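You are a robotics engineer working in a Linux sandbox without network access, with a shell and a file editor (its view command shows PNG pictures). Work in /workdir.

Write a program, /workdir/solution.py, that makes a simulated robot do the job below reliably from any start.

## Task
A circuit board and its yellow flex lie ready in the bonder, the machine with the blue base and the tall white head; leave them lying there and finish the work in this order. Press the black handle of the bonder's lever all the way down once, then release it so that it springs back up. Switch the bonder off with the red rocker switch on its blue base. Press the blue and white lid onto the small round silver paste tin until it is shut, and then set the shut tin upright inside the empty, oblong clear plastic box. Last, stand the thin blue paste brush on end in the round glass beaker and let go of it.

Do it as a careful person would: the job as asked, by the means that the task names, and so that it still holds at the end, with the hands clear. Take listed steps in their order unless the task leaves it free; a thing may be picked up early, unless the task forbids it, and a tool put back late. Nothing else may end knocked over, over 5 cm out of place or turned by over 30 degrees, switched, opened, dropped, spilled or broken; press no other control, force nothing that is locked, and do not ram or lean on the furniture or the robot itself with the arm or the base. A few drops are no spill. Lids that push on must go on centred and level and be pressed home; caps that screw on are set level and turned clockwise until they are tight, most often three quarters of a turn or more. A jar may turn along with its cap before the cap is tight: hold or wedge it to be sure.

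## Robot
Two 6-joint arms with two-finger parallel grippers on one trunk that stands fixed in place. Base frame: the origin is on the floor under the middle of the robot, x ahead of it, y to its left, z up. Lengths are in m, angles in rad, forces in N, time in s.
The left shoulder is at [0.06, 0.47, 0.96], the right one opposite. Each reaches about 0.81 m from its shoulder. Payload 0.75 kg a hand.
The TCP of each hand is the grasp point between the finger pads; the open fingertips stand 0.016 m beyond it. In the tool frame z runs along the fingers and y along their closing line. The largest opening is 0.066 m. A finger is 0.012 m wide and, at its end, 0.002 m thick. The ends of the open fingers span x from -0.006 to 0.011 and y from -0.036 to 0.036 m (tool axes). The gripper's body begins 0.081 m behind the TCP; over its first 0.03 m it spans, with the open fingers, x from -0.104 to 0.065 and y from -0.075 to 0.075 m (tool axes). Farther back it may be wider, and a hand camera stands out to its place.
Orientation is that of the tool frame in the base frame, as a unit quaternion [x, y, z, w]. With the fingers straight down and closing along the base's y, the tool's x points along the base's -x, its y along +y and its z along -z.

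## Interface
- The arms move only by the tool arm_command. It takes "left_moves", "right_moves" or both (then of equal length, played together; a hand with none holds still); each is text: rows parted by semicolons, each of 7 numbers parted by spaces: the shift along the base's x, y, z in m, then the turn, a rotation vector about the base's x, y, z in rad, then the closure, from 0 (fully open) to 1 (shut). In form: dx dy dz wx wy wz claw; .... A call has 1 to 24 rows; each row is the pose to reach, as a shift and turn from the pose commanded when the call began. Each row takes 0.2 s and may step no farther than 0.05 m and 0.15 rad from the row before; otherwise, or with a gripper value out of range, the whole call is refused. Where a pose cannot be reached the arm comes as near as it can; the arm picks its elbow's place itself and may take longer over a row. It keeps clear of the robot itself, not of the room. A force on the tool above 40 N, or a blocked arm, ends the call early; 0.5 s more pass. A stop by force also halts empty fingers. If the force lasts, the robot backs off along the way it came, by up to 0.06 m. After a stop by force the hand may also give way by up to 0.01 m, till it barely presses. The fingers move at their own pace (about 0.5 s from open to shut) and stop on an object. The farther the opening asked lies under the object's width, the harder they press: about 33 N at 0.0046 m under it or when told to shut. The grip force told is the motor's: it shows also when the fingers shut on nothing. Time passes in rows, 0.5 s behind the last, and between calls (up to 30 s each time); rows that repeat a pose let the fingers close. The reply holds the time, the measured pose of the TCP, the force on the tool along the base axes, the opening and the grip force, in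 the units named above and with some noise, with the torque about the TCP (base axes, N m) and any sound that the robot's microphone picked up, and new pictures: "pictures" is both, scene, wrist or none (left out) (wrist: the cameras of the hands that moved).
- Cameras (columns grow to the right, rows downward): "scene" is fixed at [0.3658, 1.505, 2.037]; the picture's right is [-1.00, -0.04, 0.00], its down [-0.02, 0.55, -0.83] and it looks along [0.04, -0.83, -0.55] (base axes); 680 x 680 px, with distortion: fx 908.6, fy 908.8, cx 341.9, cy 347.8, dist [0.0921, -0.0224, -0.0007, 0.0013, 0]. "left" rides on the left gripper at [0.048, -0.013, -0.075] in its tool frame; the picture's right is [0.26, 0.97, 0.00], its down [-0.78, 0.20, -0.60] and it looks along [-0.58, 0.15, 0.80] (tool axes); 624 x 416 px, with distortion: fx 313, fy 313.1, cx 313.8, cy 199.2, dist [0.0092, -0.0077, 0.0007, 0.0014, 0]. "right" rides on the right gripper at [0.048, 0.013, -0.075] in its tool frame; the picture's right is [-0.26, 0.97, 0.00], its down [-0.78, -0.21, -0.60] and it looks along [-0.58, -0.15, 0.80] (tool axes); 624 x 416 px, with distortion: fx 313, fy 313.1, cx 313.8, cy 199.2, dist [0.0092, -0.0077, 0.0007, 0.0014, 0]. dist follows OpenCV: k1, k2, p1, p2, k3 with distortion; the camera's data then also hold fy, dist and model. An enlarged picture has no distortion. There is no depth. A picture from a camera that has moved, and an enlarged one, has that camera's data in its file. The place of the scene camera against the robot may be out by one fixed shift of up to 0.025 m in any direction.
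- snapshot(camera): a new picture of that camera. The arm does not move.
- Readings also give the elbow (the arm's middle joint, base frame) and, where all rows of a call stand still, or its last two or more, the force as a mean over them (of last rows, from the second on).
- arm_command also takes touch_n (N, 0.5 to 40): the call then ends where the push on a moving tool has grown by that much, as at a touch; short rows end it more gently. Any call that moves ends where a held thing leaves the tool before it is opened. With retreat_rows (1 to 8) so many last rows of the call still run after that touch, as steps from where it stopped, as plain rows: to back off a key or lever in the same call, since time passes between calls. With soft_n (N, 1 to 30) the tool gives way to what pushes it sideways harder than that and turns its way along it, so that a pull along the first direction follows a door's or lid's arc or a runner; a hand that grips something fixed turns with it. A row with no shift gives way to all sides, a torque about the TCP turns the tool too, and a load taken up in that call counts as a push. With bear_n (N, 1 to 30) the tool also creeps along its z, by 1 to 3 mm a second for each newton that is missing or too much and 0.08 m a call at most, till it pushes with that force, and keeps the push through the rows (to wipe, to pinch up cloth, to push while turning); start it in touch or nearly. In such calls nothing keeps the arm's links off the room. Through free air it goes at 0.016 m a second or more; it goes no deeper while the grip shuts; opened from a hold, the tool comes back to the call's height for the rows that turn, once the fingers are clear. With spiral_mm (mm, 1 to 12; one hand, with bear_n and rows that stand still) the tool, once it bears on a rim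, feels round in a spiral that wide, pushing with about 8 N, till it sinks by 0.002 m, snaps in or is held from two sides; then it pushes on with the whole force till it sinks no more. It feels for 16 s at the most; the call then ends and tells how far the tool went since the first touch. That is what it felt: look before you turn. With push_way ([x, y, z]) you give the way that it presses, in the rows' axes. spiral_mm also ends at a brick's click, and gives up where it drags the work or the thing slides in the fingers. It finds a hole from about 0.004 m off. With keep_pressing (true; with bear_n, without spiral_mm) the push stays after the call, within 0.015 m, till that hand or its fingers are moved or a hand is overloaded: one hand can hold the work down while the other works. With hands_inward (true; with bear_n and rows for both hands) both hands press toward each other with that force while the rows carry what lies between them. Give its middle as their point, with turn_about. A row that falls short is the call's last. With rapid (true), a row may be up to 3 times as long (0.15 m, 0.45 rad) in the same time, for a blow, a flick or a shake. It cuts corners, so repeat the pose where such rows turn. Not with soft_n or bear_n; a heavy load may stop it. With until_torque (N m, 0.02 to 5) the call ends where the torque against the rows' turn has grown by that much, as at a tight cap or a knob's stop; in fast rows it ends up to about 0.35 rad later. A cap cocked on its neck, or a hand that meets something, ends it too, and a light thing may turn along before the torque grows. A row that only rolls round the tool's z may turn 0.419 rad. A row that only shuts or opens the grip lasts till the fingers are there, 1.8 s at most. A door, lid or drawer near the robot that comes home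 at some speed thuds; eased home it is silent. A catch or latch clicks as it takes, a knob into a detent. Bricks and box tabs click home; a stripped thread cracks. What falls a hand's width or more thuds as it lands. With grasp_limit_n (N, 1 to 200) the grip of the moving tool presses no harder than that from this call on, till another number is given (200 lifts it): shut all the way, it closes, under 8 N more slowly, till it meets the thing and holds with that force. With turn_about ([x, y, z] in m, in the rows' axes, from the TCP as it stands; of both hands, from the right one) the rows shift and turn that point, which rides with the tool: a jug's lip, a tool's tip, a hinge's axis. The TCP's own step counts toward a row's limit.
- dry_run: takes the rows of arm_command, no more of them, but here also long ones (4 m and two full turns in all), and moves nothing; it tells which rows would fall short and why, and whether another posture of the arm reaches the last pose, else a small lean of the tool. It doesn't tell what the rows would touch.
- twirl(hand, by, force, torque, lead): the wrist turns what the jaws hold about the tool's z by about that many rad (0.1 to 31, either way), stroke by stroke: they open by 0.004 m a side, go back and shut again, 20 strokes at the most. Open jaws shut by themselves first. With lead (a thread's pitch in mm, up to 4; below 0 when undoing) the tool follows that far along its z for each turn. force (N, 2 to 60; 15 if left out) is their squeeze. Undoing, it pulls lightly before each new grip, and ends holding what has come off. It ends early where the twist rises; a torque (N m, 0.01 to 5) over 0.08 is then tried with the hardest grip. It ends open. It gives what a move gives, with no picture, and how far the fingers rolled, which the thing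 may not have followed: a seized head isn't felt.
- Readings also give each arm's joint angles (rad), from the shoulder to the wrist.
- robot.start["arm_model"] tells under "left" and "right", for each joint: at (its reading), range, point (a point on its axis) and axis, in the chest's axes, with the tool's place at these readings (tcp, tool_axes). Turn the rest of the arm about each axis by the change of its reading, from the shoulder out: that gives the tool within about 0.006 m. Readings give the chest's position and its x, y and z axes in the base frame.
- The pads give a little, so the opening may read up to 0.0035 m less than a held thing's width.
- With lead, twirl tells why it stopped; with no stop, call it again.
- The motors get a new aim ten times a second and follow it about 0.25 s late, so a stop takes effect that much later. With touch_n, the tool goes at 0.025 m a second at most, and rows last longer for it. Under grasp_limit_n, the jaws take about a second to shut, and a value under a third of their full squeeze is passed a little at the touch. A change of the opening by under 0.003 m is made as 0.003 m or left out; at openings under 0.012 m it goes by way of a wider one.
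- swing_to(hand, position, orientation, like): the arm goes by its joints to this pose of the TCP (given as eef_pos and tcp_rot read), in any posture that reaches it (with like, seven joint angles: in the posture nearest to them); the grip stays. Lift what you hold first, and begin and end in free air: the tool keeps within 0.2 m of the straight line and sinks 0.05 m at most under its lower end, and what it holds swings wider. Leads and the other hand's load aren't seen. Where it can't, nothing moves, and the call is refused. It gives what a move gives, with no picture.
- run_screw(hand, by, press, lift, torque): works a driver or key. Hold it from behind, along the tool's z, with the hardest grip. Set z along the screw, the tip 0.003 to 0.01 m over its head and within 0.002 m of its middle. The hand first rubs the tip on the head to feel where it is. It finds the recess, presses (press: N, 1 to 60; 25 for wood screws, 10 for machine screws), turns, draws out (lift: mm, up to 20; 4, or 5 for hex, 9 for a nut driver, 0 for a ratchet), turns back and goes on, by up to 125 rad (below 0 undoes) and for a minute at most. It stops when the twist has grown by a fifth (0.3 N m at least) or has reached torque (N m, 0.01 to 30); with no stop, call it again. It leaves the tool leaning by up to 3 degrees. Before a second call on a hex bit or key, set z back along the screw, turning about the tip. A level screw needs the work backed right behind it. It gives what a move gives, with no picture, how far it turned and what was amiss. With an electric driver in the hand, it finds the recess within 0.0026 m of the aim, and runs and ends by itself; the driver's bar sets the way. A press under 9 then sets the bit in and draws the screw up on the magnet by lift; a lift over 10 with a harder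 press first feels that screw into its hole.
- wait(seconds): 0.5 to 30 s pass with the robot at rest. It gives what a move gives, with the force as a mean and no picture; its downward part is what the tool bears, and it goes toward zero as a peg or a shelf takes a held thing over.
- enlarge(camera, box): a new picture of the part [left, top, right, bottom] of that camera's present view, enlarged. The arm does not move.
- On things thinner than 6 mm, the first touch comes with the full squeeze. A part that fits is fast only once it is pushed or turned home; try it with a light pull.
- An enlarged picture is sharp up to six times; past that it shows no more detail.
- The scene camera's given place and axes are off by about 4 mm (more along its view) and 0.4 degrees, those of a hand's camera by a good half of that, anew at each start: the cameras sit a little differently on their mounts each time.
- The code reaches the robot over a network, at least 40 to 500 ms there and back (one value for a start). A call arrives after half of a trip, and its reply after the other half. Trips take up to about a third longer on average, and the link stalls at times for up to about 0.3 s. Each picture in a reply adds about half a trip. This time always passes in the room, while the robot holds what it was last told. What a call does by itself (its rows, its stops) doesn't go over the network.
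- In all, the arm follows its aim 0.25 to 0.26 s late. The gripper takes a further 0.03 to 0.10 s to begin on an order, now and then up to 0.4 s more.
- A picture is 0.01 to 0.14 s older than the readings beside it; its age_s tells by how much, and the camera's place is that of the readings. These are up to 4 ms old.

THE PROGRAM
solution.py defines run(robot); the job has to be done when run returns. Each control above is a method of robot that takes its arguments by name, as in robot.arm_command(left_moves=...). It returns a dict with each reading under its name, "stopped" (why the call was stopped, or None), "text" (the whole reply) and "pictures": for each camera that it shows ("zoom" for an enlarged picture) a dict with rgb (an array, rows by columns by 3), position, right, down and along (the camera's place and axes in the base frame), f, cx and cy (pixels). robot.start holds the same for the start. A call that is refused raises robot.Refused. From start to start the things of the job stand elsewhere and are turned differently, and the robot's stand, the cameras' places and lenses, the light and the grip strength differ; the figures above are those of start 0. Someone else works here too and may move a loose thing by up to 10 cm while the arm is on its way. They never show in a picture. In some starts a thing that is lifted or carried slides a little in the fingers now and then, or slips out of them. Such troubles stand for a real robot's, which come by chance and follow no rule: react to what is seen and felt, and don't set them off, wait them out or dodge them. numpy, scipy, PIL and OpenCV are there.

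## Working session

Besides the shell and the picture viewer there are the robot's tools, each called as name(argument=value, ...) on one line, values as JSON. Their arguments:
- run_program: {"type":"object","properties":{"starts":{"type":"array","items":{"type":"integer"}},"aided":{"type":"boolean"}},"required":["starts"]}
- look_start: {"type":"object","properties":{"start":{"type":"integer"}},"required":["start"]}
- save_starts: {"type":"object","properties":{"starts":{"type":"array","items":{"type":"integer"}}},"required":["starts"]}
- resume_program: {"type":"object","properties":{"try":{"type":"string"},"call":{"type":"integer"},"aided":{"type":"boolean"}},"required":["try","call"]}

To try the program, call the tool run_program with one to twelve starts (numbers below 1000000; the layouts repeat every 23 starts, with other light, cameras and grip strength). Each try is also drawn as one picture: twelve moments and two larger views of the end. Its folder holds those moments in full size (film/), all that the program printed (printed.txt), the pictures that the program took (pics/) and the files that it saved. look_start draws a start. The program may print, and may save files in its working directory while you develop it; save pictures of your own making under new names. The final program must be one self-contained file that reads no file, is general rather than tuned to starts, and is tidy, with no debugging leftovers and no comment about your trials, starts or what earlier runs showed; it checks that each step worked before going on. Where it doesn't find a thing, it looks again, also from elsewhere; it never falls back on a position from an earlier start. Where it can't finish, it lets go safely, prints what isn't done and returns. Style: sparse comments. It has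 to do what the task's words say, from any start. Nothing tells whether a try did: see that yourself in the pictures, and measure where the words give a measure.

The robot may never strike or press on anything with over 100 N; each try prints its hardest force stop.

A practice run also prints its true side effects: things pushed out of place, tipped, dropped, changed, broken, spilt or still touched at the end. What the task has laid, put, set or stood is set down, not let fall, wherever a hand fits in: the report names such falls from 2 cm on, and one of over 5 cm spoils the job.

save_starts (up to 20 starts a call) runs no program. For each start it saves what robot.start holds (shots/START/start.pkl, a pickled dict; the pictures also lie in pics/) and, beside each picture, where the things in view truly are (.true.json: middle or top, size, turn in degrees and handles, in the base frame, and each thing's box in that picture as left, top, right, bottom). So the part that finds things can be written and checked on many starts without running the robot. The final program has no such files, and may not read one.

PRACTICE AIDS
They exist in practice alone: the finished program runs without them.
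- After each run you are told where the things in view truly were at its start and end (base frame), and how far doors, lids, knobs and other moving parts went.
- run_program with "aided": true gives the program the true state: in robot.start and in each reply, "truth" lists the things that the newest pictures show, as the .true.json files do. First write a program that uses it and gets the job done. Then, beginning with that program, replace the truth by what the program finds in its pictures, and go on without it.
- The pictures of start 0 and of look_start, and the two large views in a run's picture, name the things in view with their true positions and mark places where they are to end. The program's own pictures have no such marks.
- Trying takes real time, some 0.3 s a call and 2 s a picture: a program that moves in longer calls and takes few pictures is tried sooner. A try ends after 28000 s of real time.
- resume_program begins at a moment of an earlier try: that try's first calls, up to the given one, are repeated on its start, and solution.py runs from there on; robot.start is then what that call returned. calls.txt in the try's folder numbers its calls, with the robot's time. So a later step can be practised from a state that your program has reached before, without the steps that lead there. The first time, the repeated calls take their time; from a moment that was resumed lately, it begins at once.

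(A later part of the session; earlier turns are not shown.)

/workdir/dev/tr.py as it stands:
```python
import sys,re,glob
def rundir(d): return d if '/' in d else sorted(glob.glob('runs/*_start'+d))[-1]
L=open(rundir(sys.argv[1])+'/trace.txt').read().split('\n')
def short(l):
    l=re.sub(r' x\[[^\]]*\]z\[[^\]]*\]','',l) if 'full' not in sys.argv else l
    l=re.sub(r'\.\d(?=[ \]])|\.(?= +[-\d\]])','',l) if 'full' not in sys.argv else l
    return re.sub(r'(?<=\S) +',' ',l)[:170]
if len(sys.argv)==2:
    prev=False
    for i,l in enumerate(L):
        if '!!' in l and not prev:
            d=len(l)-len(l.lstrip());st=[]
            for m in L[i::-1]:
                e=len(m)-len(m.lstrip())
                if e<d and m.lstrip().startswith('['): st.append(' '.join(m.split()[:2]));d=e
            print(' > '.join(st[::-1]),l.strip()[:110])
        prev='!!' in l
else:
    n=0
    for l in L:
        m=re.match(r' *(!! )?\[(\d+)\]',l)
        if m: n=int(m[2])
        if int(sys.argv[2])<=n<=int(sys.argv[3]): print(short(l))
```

```bash
cd /workdir && ls && wc -l parts/* && ls runs | tail -15 && export PYTHONPATH=$PYTHONPATH:dev && python3 dev/tr.py 23009 55 83
```

```text
__pycache__
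dev
parts
parts_bak1
parts_bak2
parts_bak3
parts_bak4
parts_bak5
parts_bak6
parts_bak7
parts_bak8
pics
resumed
runs
shots
solution.py
start0
view
   53 parts/00_head.py
   49 parts/05_sizes.py
  114 parts/10_view.py
   97 parts/20_kin.py
  282 parts/30_hand.py
  282 parts/40_find.py
  198 parts/50_room.py
  356 parts/60_robot.py
  344 parts/70_job.py
 1775 total
031_start341
031_start342
031_start343
032_start23000
032_start23001
032_start23002
032_start23003
032_start23004
032_start23005
032_start23006
032_start23007
032_start23008
032_start23009
032_start23010
032_start23022
[62] shut_tin
 [62] fetch lid .
  [62] find_missing
   [62] find lid
    [63] sighting lid ([516 -41 849] -0.013) 0.240
     [63] travel left q0.00,-0.34,1.59,-0.05,1.88,-0.02
     [64] travel right q0.61,0.35,1.42,0.08,0.88,-0.17
     [66] survey . lid
      -> (lid beaker)
     [66] inspect right lid
      [66] examine right lid 0.300
       -> ([516 -40 847] -0.013)
      -> ([516 -40 847] -0.013)
     -> ([516 -40 847] -0.013)
    -> ([516 -40 847] -0.013)
  [67] find lid
   [67] sighting lid ([516 -40 847] -0.013) 0.240
    [67] travel right q0.74,0.36,1.36,0.00,0.92,-0.00
    [69] survey . lid
     -> (lid tin beaker)
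    [69] inspect right lid
     [69] examine right lid 0.300
      -> ([516 -39 848] -0.013)
     -> ([516 -39 848] -0.013)
    -> ([516 -39 848] -0.013)
   -> ([516 -39 848] -0.013)
  [70] shift lid .
   !! [70] Trouble('the lid is out of reach')
  !! [70] Trouble('the lid is out of reach')
 !! [70] Trouble('the lid is out of reach')
[70] recover
[70] shut_tin
 [70] fetch lid .
  [70] find_missing
  [70] find lid
   [70] sighting lid ([516 -39 848] -0.013) 0.240
    [70] travel right q0.74,0.36,1.36,0.00,0.92,-0.00
    [72] survey . lid
     -> (lid tin beaker)
    [72] inspect right lid
     [72] examine right lid 0.300
      -> ([516 -39 848] -0.013)
     -> ([516 -39 848] -0.013)
    -> ([516 -39 848] -0.013)
   -> ([516 -39 848] -0.013)
  [73] shift lid .
   !! [73] Trouble('the lid is out of reach')
  !! [73] Trouble('the lid is out of reach')
 !! [73] Trouble('the lid is out of reach')
[73] recover
[73] shut_tin
 [73] fetch lid .
  [73] find_missing
  [73] find lid
   [73] sighting lid ([516 -39 848] -0.013) 0.240
    [73] travel right q0.74,0.36,1.35,0.00,0.93,-0.00
    [75] survey . lid
     -> (lid tin beaker)
    [75] inspect right lid
     [75] examine right lid 0.300
      -> ([516 -39 848] -0.013)
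     -> ([516 -39 848] -0.013)
    -> ([516 -39 848] -0.013)
   -> ([516 -39 848] -0.013)
  [76] shift lid .
   !! [76] Trouble('the lid is out of reach')
  !! [76] Trouble('the lid is out of reach')
 !! [76] Trouble('the lid is out of reach')
[76] recover
[76] shut_tin
 [76] fetch lid .
  [76] find_missing
  [76] find lid
   [76] sighting lid ([516 -39 848] -0.013) 0.240
    [76] travel right q0.74,0.36,1.35,0.00,0.93,-0.00
    [78] survey . lid
     -> (lid tin beaker)
    [78] inspect right lid
     [78] examine right lid 0.300
      -> ([516 -39 848] -0.013)
     -> ([516 -39 848] -0.013)
    -> ([516 -39 848] -0.013)
   -> ([516 -39 848] -0.013)
  [79] shift lid .
   !! [79] Trouble('the lid is out of reach')
  !! [79] Trouble('the lid is out of reach')
 !! [79] Trouble('the lid is out of reach')
[79] recover
[79] shut_tin
 [79] fetch lid .
  [79] find_missing
  [79] find lid
   [79] sighting lid ([516 -39 848] -0.013) 0.240
    [79] travel right q0.74,0.36,1.35,0.00,0.93,-0.00
    [81] survey . lid
     -> (lid tin beaker)
    [81] inspect right lid
     [81] examine right lid 0.300
      -> ([516 -39 848] -0.013)
     -> ([516 -39 848] -0.013)
    -> ([516 -39 848] -0.013)
   -> ([516 -39 848] -0.013)
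  [82] shift lid .
   !! [82] Trouble('the lid is out of reach')
  !! [82] Trouble('the lid is out of reach')
 !! [82] Trouble('the lid is out of reach')
[82] recover
[82] withdraw left
[82] withdraw right
 [82] travel right q-0.00,-0.33,1.58,-0.05,1.90,0.02
```

```bash
cd /workdir && cat parts/00_head.py parts/05_sizes.py parts/50_room.py
```

```text
"""Work the bonder, shut and box the paste tin, and stand the brush in the beaker."""
import collections
import functools
import itertools

import cv2
import numpy as np
from scipy import ndimage
from scipy.optimize import least_squares
from scipy.spatial.transform import Rotation

X, Y, Z = np.eye(3)
FINGERS_DOWN = np.diag([-1.0, 1.0, -1.0])


def unit(v):
    v = np.asarray(v, float)
    return v / np.linalg.norm(v, axis=-1, keepdims=True)


def norm(v):
    return np.linalg.norm(v, axis=-1)


def rot(vector):
    return cv2.Rodrigues(np.asarray(vector, float))[0]


def rotvec(matrix):
    return Rotation.from_matrix(matrix).as_rotvec()


def heading(angle):
    return np.array([np.cos(angle), np.sin(angle), 0.0])


def bearing(v):
    return np.arctan2(v[1], v[0])


def wrap(angle, period=2 * np.pi):
    return (angle + period / 2) % period - period / 2


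def attitude(yaw, lean, roll=0.0):
    """Tool axes with the fingers leaning from straight down toward the heading yaw."""
    return rot(Z * yaw) @ rot(-Y * lean) @ FINGERS_DOWN @ rot(Z * roll)


def turn_onto(a, b):
    """The least turn that takes the direction a onto b."""
    axis = np.cross(a, b)
    return rot(axis * np.arctan2(norm(axis), a @ b) / max(norm(axis), 1e-12))


# ---------------------------------------------------------------- sizes of the things

LID_RADIUS, LID_HEIGHT, LABEL_RADIUS = 0.028, 0.009, 0.02305
TIN_RADIUS, TIN_WALL, TIN_HEIGHT, SHUT_HEIGHT = 0.0249, 0.0013, 0.016, 0.0185
BOX_HALF, BOX_CORNER, BOX_HEIGHT, BOX_FLOOR = np.array([0.077, 0.0413]), 0.022, 0.06, 0.004
BEAKER_RADIUS, BEAKER_HEIGHT, BEAKER_FLOOR = 0.0343, 0.094, 0.006
BRUSH_END, BRUSH_FERRULE, BRUSH_BRISTLES, BRUSH_RADIUS = 0.1125, 0.052, 0.082, 0.0045

# The bonder's parts, from its switch: x toward its back, y to the left, z up.
SWITCH_HEIGHT, BASE_FRONT = 0.055, -0.03
HANDLE, HANDLE_RADIUS, HANDLE_HALF = np.array([-0.045, -0.288, 0.339]), 0.0117, 0.044
PIVOT, LEVER_TRAVEL = np.array([0.105, -0.258, 0.234]), np.radians(62)


def circle(radius, count=72):
    angles = (np.arange(count) + 0.01) * 2 * np.pi / count
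    return radius * np.c_[np.cos(angles), np.sin(angles), np.zeros(count)]


def evenly(ring, count):
    ring = np.vstack([ring, ring[:1]])
    run = np.r_[0, np.cumsum(norm(np.diff(ring, axis=0)))]
    return np.array([np.interp(np.arange(count) * run[-1] / count, run, column) for column in ring.T]).T


def tangents_of(ring):
    return unit(np.roll(ring, -1, axis=0) - np.roll(ring, 1, axis=0))


# Each loose thing's outline, about its foot. The brush's x runs toward the bristles.
HEIGHT = {"lid": LID_HEIGHT, "tin": TIN_HEIGHT, "shut tin": SHUT_HEIGHT,
          "box": BOX_HEIGHT, "beaker": BEAKER_HEIGHT, "brush": BRUSH_RADIUS}
OUTLINE = {"lid": circle(LABEL_RADIUS), "tin": circle(TIN_RADIUS), "shut tin": circle(LABEL_RADIUS),
           "box": evenly(circle(BOX_CORNER) + np.sign(circle(1)) * np.r_[BOX_HALF - BOX_CORNER, 0], 96),
           "beaker": circle(BEAKER_RADIUS), "brush": np.outer(np.linspace(-BRUSH_END, BRUSH_END, 45), X)}
LABELLED = ("lid", "shut tin")


def outline_of(name, place, yaw=0.0):
    return place + HEIGHT[name] * Z + OUTLINE[name] @ rot(Z * yaw).T


def body_of(name):
    """Balls (x, y, z, radius) that cover a thing that can be carried."""
    radius = BRUSH_RADIUS if name == "brush" else HEIGHT[name] / 2
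    centres = (OUTLINE[name][::2] if name == "brush" else circle(LID_RADIUS - radius, 16)) + radius * Z
    return np.c_[centres, np.full(len(centres), radius)]


# ---------------------------------------------------------------- free space

ESCAPES = ((0.05, 0.0), (0.05, 0.03), (0.11, 0.0), (0.11, 0.04), (0.03, 0.09), (0.1, 0.12), (0.17, 0.1))
STRAY = 0.1


class Room:
    """What is known of the bench, and moves that keep clear of it."""

    def __init__(self, hands):
        self.hands = hands
        self.switch, self.yaw = None, 0.0
        self.things, self.lost = {}, {}
        self.standing = False
        self.loose = ["lid", "tin", "box", "brush", "beaker"]

    @property
    def height(self):
        return self.switch[2] - SWITCH_HEIGHT

    def on_bonder(self, point):
        return self.switch + np.asarray(point) @ rot(Z * self.yaw).T

    def chart(self, views):
        """Put each loose thing where most of the views confirm it."""
        self.things = {}
        for name in self.loose:
            guesses = [(view, place, yaw) for view in views for place, yaw in candidates(view, name, self)[:2]
                       if all(norm(place - taken) > 0.035 for taken, _ in self.things.values())]
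            sightings = list(filter(None, (measure(view, name, place, yaw, 0.7) for view, place, yaw in guesses)))
            support = [sum(found is not None and norm(found[0] - place) < 0.015
                           for found in (measure(view, name, place, yaw) for view in views))
                       for place, yaw in sightings]
            if max(support, default=0) > 1:
                self.things[name] = sightings[np.argmax(support)]

    def survey(self, view, sought=None):
        """Note where the view shows the loose things now, if not too aslant, and tell which it shows."""
        seen = []
        for name in self.loose:
            known = self.things.get(name)
            if not (known or name == sought) or name == "brush" and self.standing:
                continue
            found = known and measure(view, name, *known, 0.5 if name == sought else 0.4)
            for place, yaw in () if found else candidates(view, name, self):
                if not known or norm(place - known[0]) < 0.15:
                    found = found or measure(view, name, place, yaw, 0.5 if name == "box" else 0.7)
            if found and unit(view.position - found[0] - HEIGHT[name] * Z)[2] > 0.3:
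                self.things[name] = found
                seen.append(name)
        return seen

    def lose(self, name):
        """Forget a thing's place, and keep clear of all about it until the thing is found again."""
        self.lost[name] = self.things.pop(name)
        raise Trouble(f"the {name} is not where it was")

    def obstacles(self, hand, without=()):
        def fixed(low, high):
            return block(self.on_bonder(np.add(low, high) / 2), self.yaw, np.subtract(high, low) / 2)

        knob = HANDLE + Y * (PIVOT - HANDLE)
        shapes = {
            "base": [fixed((BASE_FRONT, -0.43, -0.06), (0.25, 0.05, 0.0))],
            "handle": [rod(self.on_bonder(HANDLE - 0.04 * Y), self.on_bonder(knob), HANDLE_RADIUS + 0.002)],
            "machines": [rod(self.on_bonder(knob), self.on_bonder(PIVOT), 0.008),
                         fixed((0.035, -0.43, -0.06), (0.25, 0.05, 0.015)),
                         fixed((0.038, -0.25, 0.18), (0.25, -0.13, 0.305)),
                         fixed((0.065, -0.27, 0.0), (0.25, -0.14, 0.26)),
                         fixed((0.0, -0.9, -0.06), (0.25, -0.43, -0.005)),
                         fixed((-0.025, -1.3, -0.06), (0.25, -0.9, 0.03)),
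                         fixed((0.12, -0.9, -0.06), (0.25, -0.43, 0.16)),
                         fixed((0.01, 0.1, -0.06), (0.25, 0.32, 0.36)),
                         fixed((0.1, -1.4, 0.42), (0.4, 0.4, 0.7))],
            "stand": [block(hand.told.shoulder * [0, 0, 1] - 0.25 * Z, 0, np.array([0.2, 0.65, 0.125]))]}
        for name, (place, yaw) in self.things.items():
            if name == "brush" and self.standing:
                shapes[name] = [rod(place + 0.04 * Z, place + 0.2 * Z + side, 0.015) for side in circle(0.085, 10)]
            elif name == "brush":
                shapes[name] = [rod(*outline_of(name, place, yaw)[[0, -1]], BRUSH_RADIUS)]
            elif name == "box":
                shapes[name] = [tub(place, yaw, BOX_HALF, BOX_CORNER, 0.004, BOX_HEIGHT)]
            elif name == "beaker":
                shapes[name] = [tub(place, yaw, BEAKER_RADIUS, BEAKER_RADIUS, 0.005, BEAKER_HEIGHT)]
            else:
                shapes[name] = [post(place, LID_RADIUS, HEIGHT[name])]
        shapes["lost things"] = [post(place, STRAY + norm(OUTLINE[name]).max(), HEIGHT[name])
                                 for name, (place, _) in self.lost.items() if name not in self.things]
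        for other in self.hands:
            shapes["stand"].append(post(other.arm.shoulder, 0.06, 0.03))
            if other is not hand:
                p, axes, elbow, wrist = other.arm.pose(other.q)
                shapes["other arm"] = [rod(other.arm.shoulder, elbow, 0.06), rod(elbow, wrist, 0.06),
                                       rod(wrist, p, 0.07), rod(wrist, p + axes @ [-0.1, 0, -0.11], 0.05)]
        return [shape for name, group in shapes.items() if name not in without for shape in group]

    def clearance(self, hand, q, shapes, opening=OPEN, working=False):
        """Least gap between the arm and the shapes. At work the fingertips and the load may be on the bench."""
        p, axes, elbow, wrist = hand.arm.pose(q)
        balls = np.vstack([hand_balls(opening, hand.told_lens[1]), NO_LOAD if working else hand.load])
        points = np.vstack([np.linspace(elbow, wrist, 8), p + balls[:, :3] @ axes.T])
        radii = np.r_[np.full(8, 0.045), balls[:, 3]]
        over_bench = points[:, 2] - radii - self.height
        fingers = np.r_[np.zeros(8, bool), balls[:, 2] > -0.03]
        bracket = np.r_[np.zeros(8, bool), balls[:, 0] < -0.06] & ~fingers
        gaps = [(over_bench[~fingers] if working else over_bench).min(),
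                2 * (rod(elbow, wrist, 0.022)(points[bracket]) - radii[bracket]).min(),
                (rod(hand.arm.shoulder, elbow, 0.04)(points[8:]) - radii[8:]).min()]
        return min(gaps + [(shape(points) - radii).min() for shape in shapes])

    def posture(self, hand, p, axes, reserve=0.5, bend=0.43):
        """Joint angles for a pose that stay off the limits, the full stretch and the straight wrist."""
        q = hand.arm.solve(p, axes)
        if q is None:
            return None
        angles = q - hand.offsets
        play = min((angles - hand.arm.low).min(), (hand.arm.high - angles).min())
        return q if q[2] - ELBOW_OFFSET > bend and min(q[4] / 0.3, play / 0.12) > reserve else None

    def route(self, hand, goal):
        shapes, start = self.obstacles(hand), hand.q
        opening = round(hand.opening, 2)

        def gap(q):
            return self.clearance(hand, q, shapes, opening)

        ends = [(hand.arm.pose(q)[0], gap(q) - 0.003) for q in (start, goal)]

        def clear(a, b):
            for q in np.linspace(a, b, int(np.abs((b - a) * [3, 3, 2, 1, 1, 1]).max() / 0.1) + 2):
                p = hand.arm.pose(q)[0]
                if gap(q) < min(margin, *(least + 4 * margin * norm(p - end) for end, least in ends)):
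                    return False
            return True

        def escapes(q):
            p, axes = hand.arm.pose(q)[:2]
            found = [self.posture(hand, p + up * Z - back * heading(q[0]), axes) for up, back in ESCAPES]
            found += [np.r_[q[0], -0.3, 1.75, wrist] for wrist in (q[3:], (0, 1.5, q[5]), (0, 1.5, 0))]
            return [q] + [via for via in found if via is not None and clear(q, via)]

        for margin in (0.03, 0.015, 0.005):
            if clear(start, goal):
                return [start, goal]
            ways = [[start, a, b, goal] for a, b in itertools.product(escapes(start), escapes(goal))]
            for way in sorted(ways, key=lambda w: norm(np.diff(w, axis=0)).sum()):
                if clear(way[1], way[2]):
                    return way
        raise Trouble(f"the {hand.side} arm finds no clear way")

    def travel(self, hand, goal):
        way, path = self.route(hand, goal), []
        for a, b in zip(way, way[1:]):
            poses = [hand.arm.pose(q) for q in np.linspace(a, b, 9)]
            rows = max(max(norm(t[0] - s[0]) / 0.032, norm(rotvec(t[1] @ s[1].T)) / 0.125)
                       for s, t in zip(poses, poses[1:]))
            path += list(np.linspace(a, b, int(max(8 * rows, np.abs(b - a).max() / 0.15)) + 2)[1:]) + [b]
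        hand.follow(path)

    def rate(self, hand, poses, shapes, opening=OPEN):
        """How well the arm can work at all of the poses; below 0 it can't. A plan keeps more in reserve."""
        worst = np.inf
        for p, axes in poses:
            q = self.posture(hand, p, axes, *((0.55, 0.24) if hand.held else (1, 0.44)))
            gap = -1 if q is None else self.clearance(hand, q, shapes, opening, working=True)
            if gap < (-0.003 if hand.held else 0.003):
                return -1
            bend = q[2] - ELBOW_OFFSET
            worst = min(worst, min(gap / 0.025, 1) + min(bend, 0.8) + 2 * min(bend - 0.6, 0) + 0.4 * min(q[4], 0.7)
                        + 0.05 * (6 - abs(q[3]) - abs(q[5])))
        return worst

    def viewpoint(self, hand, points, distance, leans=(0.0, 0.25, 0.5), toward=None, above=0.0, facing=(0.7 * Z,)):
        """A posture near the present one from which the hand's camera sees the points from about that far.

        The line of sight should have at least as long a part along each facing vector as that is long.
        """
        sight, shapes, middle = hand.sight(), self.obstacles(hand), points.mean(axis=0)
        spots = np.array(list(itertools.product((0.2, 0.35, 0.5, 0.65, 0.8), (0.1, 0.2, 0.3, 0.5, 0.7)))) * sight.size
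        offsets = np.vstack([sight.position + sight.rays(spots) * distance * k for k in (1, 1.25, 1.6)])
        radial, options = bearing(middle - hand.arm.shoulder), []
        toward = hand.q if toward is None else toward
        for axes in [hand.arm.pose(toward)[1]] + [attitude(radial + turn, lean) for lean in leans
                                                  for turn in np.arange(-4, 5) * 0.4]:
            places = middle - offsets @ axes.T
            shares = sight.shows((points - places[:, None]) @ axes).mean(axis=1)
            for p, ray, share in zip(places, (offsets - sight.position) @ axes.T, shares):
                q = self.posture(hand, p, axes, 1) if share > max(0.4, shares.max() - 0.25) else None
                if q is not None and p[2] > self.height + above:
                    askew = sum(max(norm(way) - abs(unit(way) @ unit(ray)), 0) for way in facing)
                    options.append((3 * (1 - share) + 0.5 * norm(ray) / distance + 5 * askew
                                    + 0.3 * norm((q - toward) * [2, 2, 1, 1, 1, 1]), q))
        for _, q in sorted(options, key=lambda option: option[0]):
            if self.clearance(hand, q, shapes, round(hand.opening, 2)) > min(0.035, distance / 8):
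                return q
        raise Trouble(f"the {hand.side} camera finds no place to look from")
```

```bash
cd /workdir && cat parts/60_robot.py
```

```text
# ---------------------------------------------------------------- looking about, picking up, setting down

# Shift, yaw and lean of the left hand's calibration poses, from its home; the right's are mirrored.
TOUR = [(0.0, -0.1, -0.08, 0.0, 0.0), (0.02, 0.0, -0.12, 0.1, 0.2), (-0.05, -0.07, -0.02, -0.5, 0.1),
        (0.02, 0.06, -0.05, 0.0, -0.1), (0.02, -0.12, -0.1, 0.5, 0.0), (0.01, -0.2, -0.11, -0.2, 0.1),
        (0.02, -0.3, -0.12, -0.1, 0.0), (0.03, -0.38, -0.12, -0.4, 0.25)]
LEANS, YAWS = np.arange(6) * 0.15, np.arange(-15, 16) * 0.2
PINCH_AT = {"lid": [0.0005 * Z], "tin": [0.004 * Z], "shut tin": [0.005 * Z],
            "brush": np.outer([0.022, 0.045, 0.068, -0.015, -0.055], X)}
WIDTH = {"lid": 2 * LID_RADIUS, "tin": 0.05, "shut tin": 2 * LID_RADIUS, "brush": 2 * BRUSH_RADIUS}
HOVER, OVER_ALL, DRIFT = 0.035, BEAKER_HEIGHT + 0.035, 0.025
LIFT = {"lid": 0.03, "tin": 0.03, "shut tin": 0.07, "brush": OVER_ALL}
Plan = collections.namedtuple("Plan", "rating merit hand hold way")


def pinches(name):
    """Tool poses in a thing's frame that pinch it with the ends of the fingers, each with its merit."""
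    for lean in LEANS:
        tip = PAD * (1 + min(lean / 0.45, 1)) + FINGERTIP * Z
        for point, yaw in itertools.product(PINCH_AT[name], (0.0, np.pi) if name == "brush" else (0.0,)):
            merit = 1.5 * np.cos(lean) - 12 * norm(point - PINCH_AT[name][0])
            yield merit, (point - attitude(yaw, lean) @ tip, attitude(yaw, lean))


def gape(name):
    return min(round(WIDTH[name] + 0.025, 2), OPEN)


def tool_pose(hold, place, frame):
    return place + frame @ hold[0], frame @ hold[1]


def descents(place, yaws=YAWS, height=HOVER):
    """Ways, as poses of a thing from first to last, on which it comes straight down to a place."""
    return [[(place + height * Z, rot(Z * yaw)), (place, rot(Z * yaw))] for yaw in yaws]


def lying(name, place, yaw):
    return descents(place, [yaw] if name == "brush" else YAWS)


class Worker:
    """The robot's skills at this bench."""

    def __init__(self, robot):
        self.robot = robot
        self.left, self.right = self.hands = Hand(robot, "left"), Hand(robot, "right")
        self.left.other, self.right.other = self.right, self.left
        self.room = Room(self.hands)
        self.scene_shift = np.zeros(3)
        self.missed = {}

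    @property
    def holder(self):
        return next((hand for hand in self.hands if hand.held), None)

    def scene(self):
        picture = self.robot.snapshot(camera="scene")["pictures"]["scene"]
        return View(picture, picture["position"] + self.scene_shift, camera_axes(picture))

    def park(self, hand):
        if not hand.parked:
            self.room.travel(hand, hand.home + hand.offsets)

    def go(self, hand, q):
        if q is None:
            raise Trouble(f"a pose is out of the {hand.side} arm's reach")
        self.park(hand.other)
        try:
            self.room.travel(hand, q)
        except Trouble:
            # Drawing back from the full stretch, the joints' friction alone can read as a stopping force.
            if hand.q[2] > min(q[2], ELBOW_OFFSET + 0.6):
                raise
            self.check_hold(hand)
            self.room.travel(hand, q)
        self.check_hold(hand)

    def calibrate(self, hand):
        """Calibrate an arm on a short tour, and give the views that it had."""
        pictures, angles = [self.robot.start["pictures"][hand.side]], [hand.home]
        home, mirror = hand.told.pose(hand.home)[0], 1 if hand is self.left else -1
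        for x, y, z, yaw, lean in TOUR:
            hand.line(home + [x, y * mirror, z], attitude(yaw * mirror, lean), 0.03)
            pictures.append(hand.snapshot())
            angles.append(hand.angles)
        hand.calibrate_lens(pictures)
        hand.calibrate_joints(pictures, np.array(angles))
        return list(map(hand.view, pictures, angles))

    def get_bearings(self):
        room, scene = self.room, self.scene()
        views = self.calibrate(self.right)
        self.right.line(*self.right.arm.pose(self.right.home + self.right.offsets)[:2], 0.03)
        views += self.calibrate(self.left)
        for least_blue in (0.5, 0.35, 0.2):
            room.switch = locate_switch(views, least_blue)
            if room.switch is not None:
                break
        else:
            raise Trouble("the bonder's switch is not to be seen")
        room.yaw = bonder_yaw(views[len(TOUR) + 1:], room.switch)
        for spot in switch_spots(scene)[:1]:
            self.scene_shift = np.clip(room.switch - scene.on_plane(spot, room.switch), -0.05, 0.05)
        room.chart(views)

    def find_missing(self):
        for name in self.room.loose:
            if name not in (*self.room.things, self.left.held, self.right.held):
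                self.find(name)

    def guesses(self, name):
        room = self.room
        yield from filter(None, [room.things.get(name) or room.lost.get(name)])
        yield from candidates(self.scene(), name, room)
        for y in np.arange(0, FIELD[0, 1], -0.15):
            yield room.on_bonder([-0.14, y, -SWITCH_HEIGHT]), room.yaw

    def find(self, name):
        """Go and see where a loose thing is now; a new place has to be seen twice."""
        for guess in self.guesses(name):
            found = self.sighting(name, guess, 0.24) or self.sighting(name, guess, 0.34)
            if found and norm(found[0] - guess[0]) > 0.02:
                guess, found = found, self.sighting(name, found, 0.2)
            if found and norm(found[0] - guess[0]) <= 0.02:
                self.room.lost.pop(name, None)
                return found
            self.room.things.pop(name, None)
        raise Trouble(f"the {name} is not to be found")

    def sighting(self, name, guess, distance):
        room, (place, yaw) = self.room, guess
        hand = min(self.hands, key=lambda h: norm(place - h.arm.shoulder) + 0.6 * norm(place - h.p))
        try:
            self.go(hand, room.viewpoint(hand, outline_of(name, place, yaw), distance, above=OVER_ALL))
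            return self.inspect(hand, name) if name in room.survey(hand.look(), name) else None
        except Trouble:
            return None

    def examine(self, hand, name, in_view, guess=None):
        """Measure a thing closely where it is believed to be. Gives None if it is not there."""
        place, yaw = guess or self.room.things[name]
        return measure(hand.look(outline_of(name, place, yaw)), name, place, yaw, in_view, NUDGES)

    def inspect(self, hand, name, in_view=0.3):
        found = self.examine(hand, name, in_view)
        if not found:
            raise Trouble(f"the {name} is not where it was")
        self.room.things[name] = found
        return found

    def best_way(self, hand, name, hold, ways):
        """The rating of the best of the ways for a thing in that hold, and that way."""
        tin = self.room.things.get("tin")
        on_tin = tin is not None and norm((tin[0] - ways[0][-1][0])[:2]) < LID_RADIUS
        shapes = self.room.obstacles(hand, [name, "other arm"] + ["tin"] * int(on_tin))
        present = hand.axes

        def rating(way):
            poses = [tool_pose(hold, *pose) for pose in way]
            p, axes = poses[-1]
            value = self.room.rate(hand, poses[::-1] + [(p - 0.04 * axes[:, 2], axes)], shapes, gape(name))
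            return value + 0.3 * (value > 0 and bool(hand.held) and norm(rotvec(axes @ present.T)) < 0.09)

        return max(((rating(way), way) for way in ways), key=lambda rated: rated[0])

    def workable(self, name, ways, among=None):
        """The plans with which a hand can go one of the ways, the best first."""
        if among is None:
            among = [Plan(np.inf, merit, hand, hold, None) for hand in self.hands for merit, hold in pinches(name)]
        rated = [(plan, *self.best_way(plan.hand, name, plan.hold, ways)) for plan in among]
        plans = [plan._replace(rating=min(plan.rating, rating), way=way) for plan, rating, way in rated if rating > 0]
        return sorted(plans, key=lambda plan: -plan.rating - plan.merit)

    def fetch(self, name, goal):
        """Pick a thing up in a hold that suits the goal, if need be after laying it somewhere handier."""
        self.find_missing()
        if self.holder:
            return self.holder
        for _ in range(3):
            start = lying(name, *self.find(name))
            finishers = self.workable(name, goal())
            for plan in self.workable(name, start, finishers)[:1]:
                self.pick(plan.hand, name, plan.hold, plan.way)
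                return plan.hand
            self.shift(name, lambda ways: self.workable(name, ways, finishers))
        raise Trouble(f"the {name} cannot be held as its goal needs")

    def free_places(self, name, near):
        """Ways down to free places on the bench, the nearest first."""
        room, body = self.room, body_of(name)
        shapes = room.obstacles(self.left, (name, "other arm", "stand"))
        grid = list(itertools.product((-0.18, -0.14, -0.1), np.arange(-0.85, 0, 0.04), [-SWITCH_HEIGHT]))
        for place in sorted(room.on_bonder(grid), key=lambda spot: norm(spot - near)):
            for yaw in room.yaw + np.array([-2.1, -1.6, -1.1, 1.1, 1.6, 2.1] if name == "brush" else [0]):
                points = place + body[:, :3] @ rot(Z * yaw).T
                if min((shape(points) - body[:, 3]).min() for shape in shapes) > 0.02:
                    yield lying(name, place, yaw)

    def shift(self, name, suits):
        place, yaw = self.room.things[name]
        takers = self.workable(name, lying(name, place, yaw))
        for ways in self.free_places(name, place) if takers else ():
            for _, _, hand, hold, way in self.workable(name, ways, takers)[:1] if len(suits(ways)) > 1 else ():
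                self.pick(hand, name, hold, self.best_way(hand, name, hold, lying(name, place, yaw))[1])
                self.carry(hand, way)
                self.set_down(hand, way[-1])
                return
        raise Trouble(f"the {name} is out of reach")

    def pick(self, hand, name, hold, way):
        room, (place, frame) = self.room, way[-1]
        # A thing that was found again where a close look had missed it is only hard to see from close by.
        hard_to_see = norm(self.missed.pop(name, np.inf) - place) < 0.015

        def look_again(slack=DRIFT):
            seen = self.examine(hand, name, 0.2)
            if not (seen or hard_to_see):
                self.missed[name] = way[-1][0]
                raise Trouble(f"the {name} is not seen where it was")
            found, yaw = room.things[name] = seen or room.things[name]
            turned = rot(Z * yaw) if name == "brush" else frame
            if norm(found - place) + BRUSH_END * norm((turned - frame) @ X) > slack:
                raise Trouble(f"the {name} has moved")
            return found, turned

        p, axes = tool_pose(hold, place, frame)
        hand.grip(gape(name))
        self.go(hand, room.posture(hand, p - 0.04 * axes[:, 2], axes))
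        room.survey(hand.look())
        place, frame = look_again(2 * DRIFT)
        q = hand.solve(*tool_pose(hold, place, frame))
        if room.clearance(hand, q, room.obstacles(hand, (name, "tin")), gape(name), True) < -0.003:
            raise Trouble(f"something is too close to the {name}")
        p, axes = tool_pose(hold, place, frame)
        hand.settle(p + 0.025 * Z, axes, 0.003)
        place, frame = look_again()
        p, axes = tool_pose(hold, place, frame)
        if name == "brush":
            hand.settle(p + 0.016 * Z, axes, 0.002)
            hand.touch_down(p, axes)
            room.things[name] = place + Z * (hand.p - p), bearing(frame[:, 0])
        else:
            hand.settle(p + 0.004 * Z, axes, 0.0015)
            hand.line(tool_pose(hold, *look_again())[0] - 0.001 * Z, axes, free=False)
        place = look_again()[0]
        hand.grip(0.0)
        place = place + hand.axes[:, 1] * ((hand.p - place) @ hand.axes[:, 1])
        hand.held, hand.hold = name, ((hand.p - place) @ frame, frame.T @ hand.axes)
        del room.things[name]
        self.lift(hand, LIFT[name])

    def lift(self, hand, height):
        """Raise the load straight up by that much, or as far as there is room."""
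        self.check_hold(hand)
        p, axes, shapes = hand.p, hand.axes, self.room.obstacles(hand)
        for rise in np.linspace(height, 0.03, 5):
            q = self.room.posture(hand, p + rise * Z, axes, bend=0.5)
            if q is not None and self.room.clearance(hand, q, shapes, round(hand.opening, 2)) > 0.015:
                break
        hand.line(p + rise * Z, axes)
        self.check_hold(hand)

    def check_hold(self, hand):
        name = hand.held
        if name and not WIDTH[name] - 0.006 < hand.opening < WIDTH[name] + 0.004:
            self.forget_load(hand)
            raise Trouble(f"the {name} is not in the fingers")

    def forget_load(self, hand):
        place, frame = hand.held_pose
        self.room.things[hand.held] = np.r_[place[:2], self.room.height], bearing(frame[:, 0])
        hand.held = None

    def remeasure(self, hand):
        """See how a round thing lies in the fingers now."""
        place, frame = hand.held_pose
        view = hand.look(place + (1.4 * OUTLINE[hand.held] + HEIGHT[hand.held] * Z) @ frame.T, at_load=True)
        guesses = [(place + 0.007 * hand.axes @ shift, rot(tilt * hand.axes[:, 1]) @ frame)
                   for tilt in (0, 0.25, -0.25, 0.5, -0.5) for shift in (0 * Z, Z, -Z, X, -X)]
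        fit = best_fit((fit_rim(view, hand.held, *guess, 0.15) for guess in guesses), 0.5)
        if not fit:
            raise Trouble(f"the {hand.held} has shifted in the fingers")
        hand.hold = (hand.p - fit.place) @ fit.axes, fit.axes.T @ hand.axes

    def way_to(self, hand, goal):
        rating, way = self.best_way(hand, hand.held, hand.hold, goal())
        if rating < 0:
            raise Trouble(f"the {hand.held} cannot be brought to its place in this hold")
        return way

    def look_past_load(self, hand, name, goal):
        """Look for a thing about its last place without setting the load down."""
        room, place = self.room, self.room.things[name][0]
        over = hand.solve(*tool_pose(hand.hold, *self.way_to(hand, goal)[0]), False)
        for side in (0, 0.08, -0.08):
            self.go(hand, room.viewpoint(hand, place + side * Y + circle(0.1), 0.22, toward=over))
            if name in room.survey(hand.look()):
                return
        room.lose(name)

    def beside_tin(self, hand, way):
        """A posture that shows the whole tin past the load, if possible turned as it will be over the tin."""
        over = hand.solve(*tool_pose(hand.hold, *way[0]), False)
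        rim = self.room.things["tin"][0] + TIN_HEIGHT * Z + circle(1.25 * TIN_RADIUS)
        viewpoint = functools.partial(self.room.viewpoint, hand, rim, 0.125, toward=over, facing=(0.5 * Z,))
        try:
            return viewpoint(leans=())
        except Trouble:
            return viewpoint(leans=(norm(rotvec(turn_onto(-Z, hand.hold[1][:, 2]))),))

    def bring(self, hand, name, goal):
        """Carry the load to just over its place on or in the named thing, and see that that is there."""
        room, gets_hidden = self.room, name == "tin"
        for slack in (0.005, 0.01, DRIFT, DRIFT) if gets_hidden else (DRIFT,) * 4:
            if gets_hidden:
                self.go(hand, self.beside_tin(hand, self.way_to(hand, goal)))
            if not gets_hidden or self.still_there(hand, name, 0.6, DRIFT):
                self.carry(hand, self.way_to(hand, goal))
                measured = room.things[name]
                if hand.sight().shows((outline_of(name, *measured) - hand.p) @ hand.axes).mean() < 0.22:
                    self.lift(hand, 0.03)
                if self.still_there(hand, name, 0.15, slack):
                    if gets_hidden:
                        room.things[name] = measured
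                    return self.way_to(hand, goal)
            if name not in room.survey(hand.look()):
                self.look_past_load(hand, name, goal)
        raise Trouble(f"the {name} does not keep its place")

    def still_there(self, hand, name, in_view, slack):
        place = self.room.things[name][0]
        try:
            return norm(self.inspect(hand, name, in_view)[0] - place) < slack
        except Trouble:
            return False

    def carry(self, hand, way):
        self.go(hand, hand.solve(*tool_pose(hand.hold, *way[0]), False))

    def set_down(self, hand, pose, back=0.04):
        p, axes = tool_pose(hand.hold, *pose)
        hand.settle(p + 0.014 * Z, axes, 0.002)
        self.check_hold(hand)
        hand.touch_down(p, axes)
        if hand.p[2] > p[2] + 0.025:
            raise Trouble(f"something is in the way of the {hand.held}")
        self.let_go(hand, back)

    def let_go(self, hand, back=0.04):
        name, p, axes = hand.held, hand.p, hand.axes
        self.forget_load(hand)
        hand.grip(gape(name))
        hand.line(p - back * axes[:, 2], axes)
```

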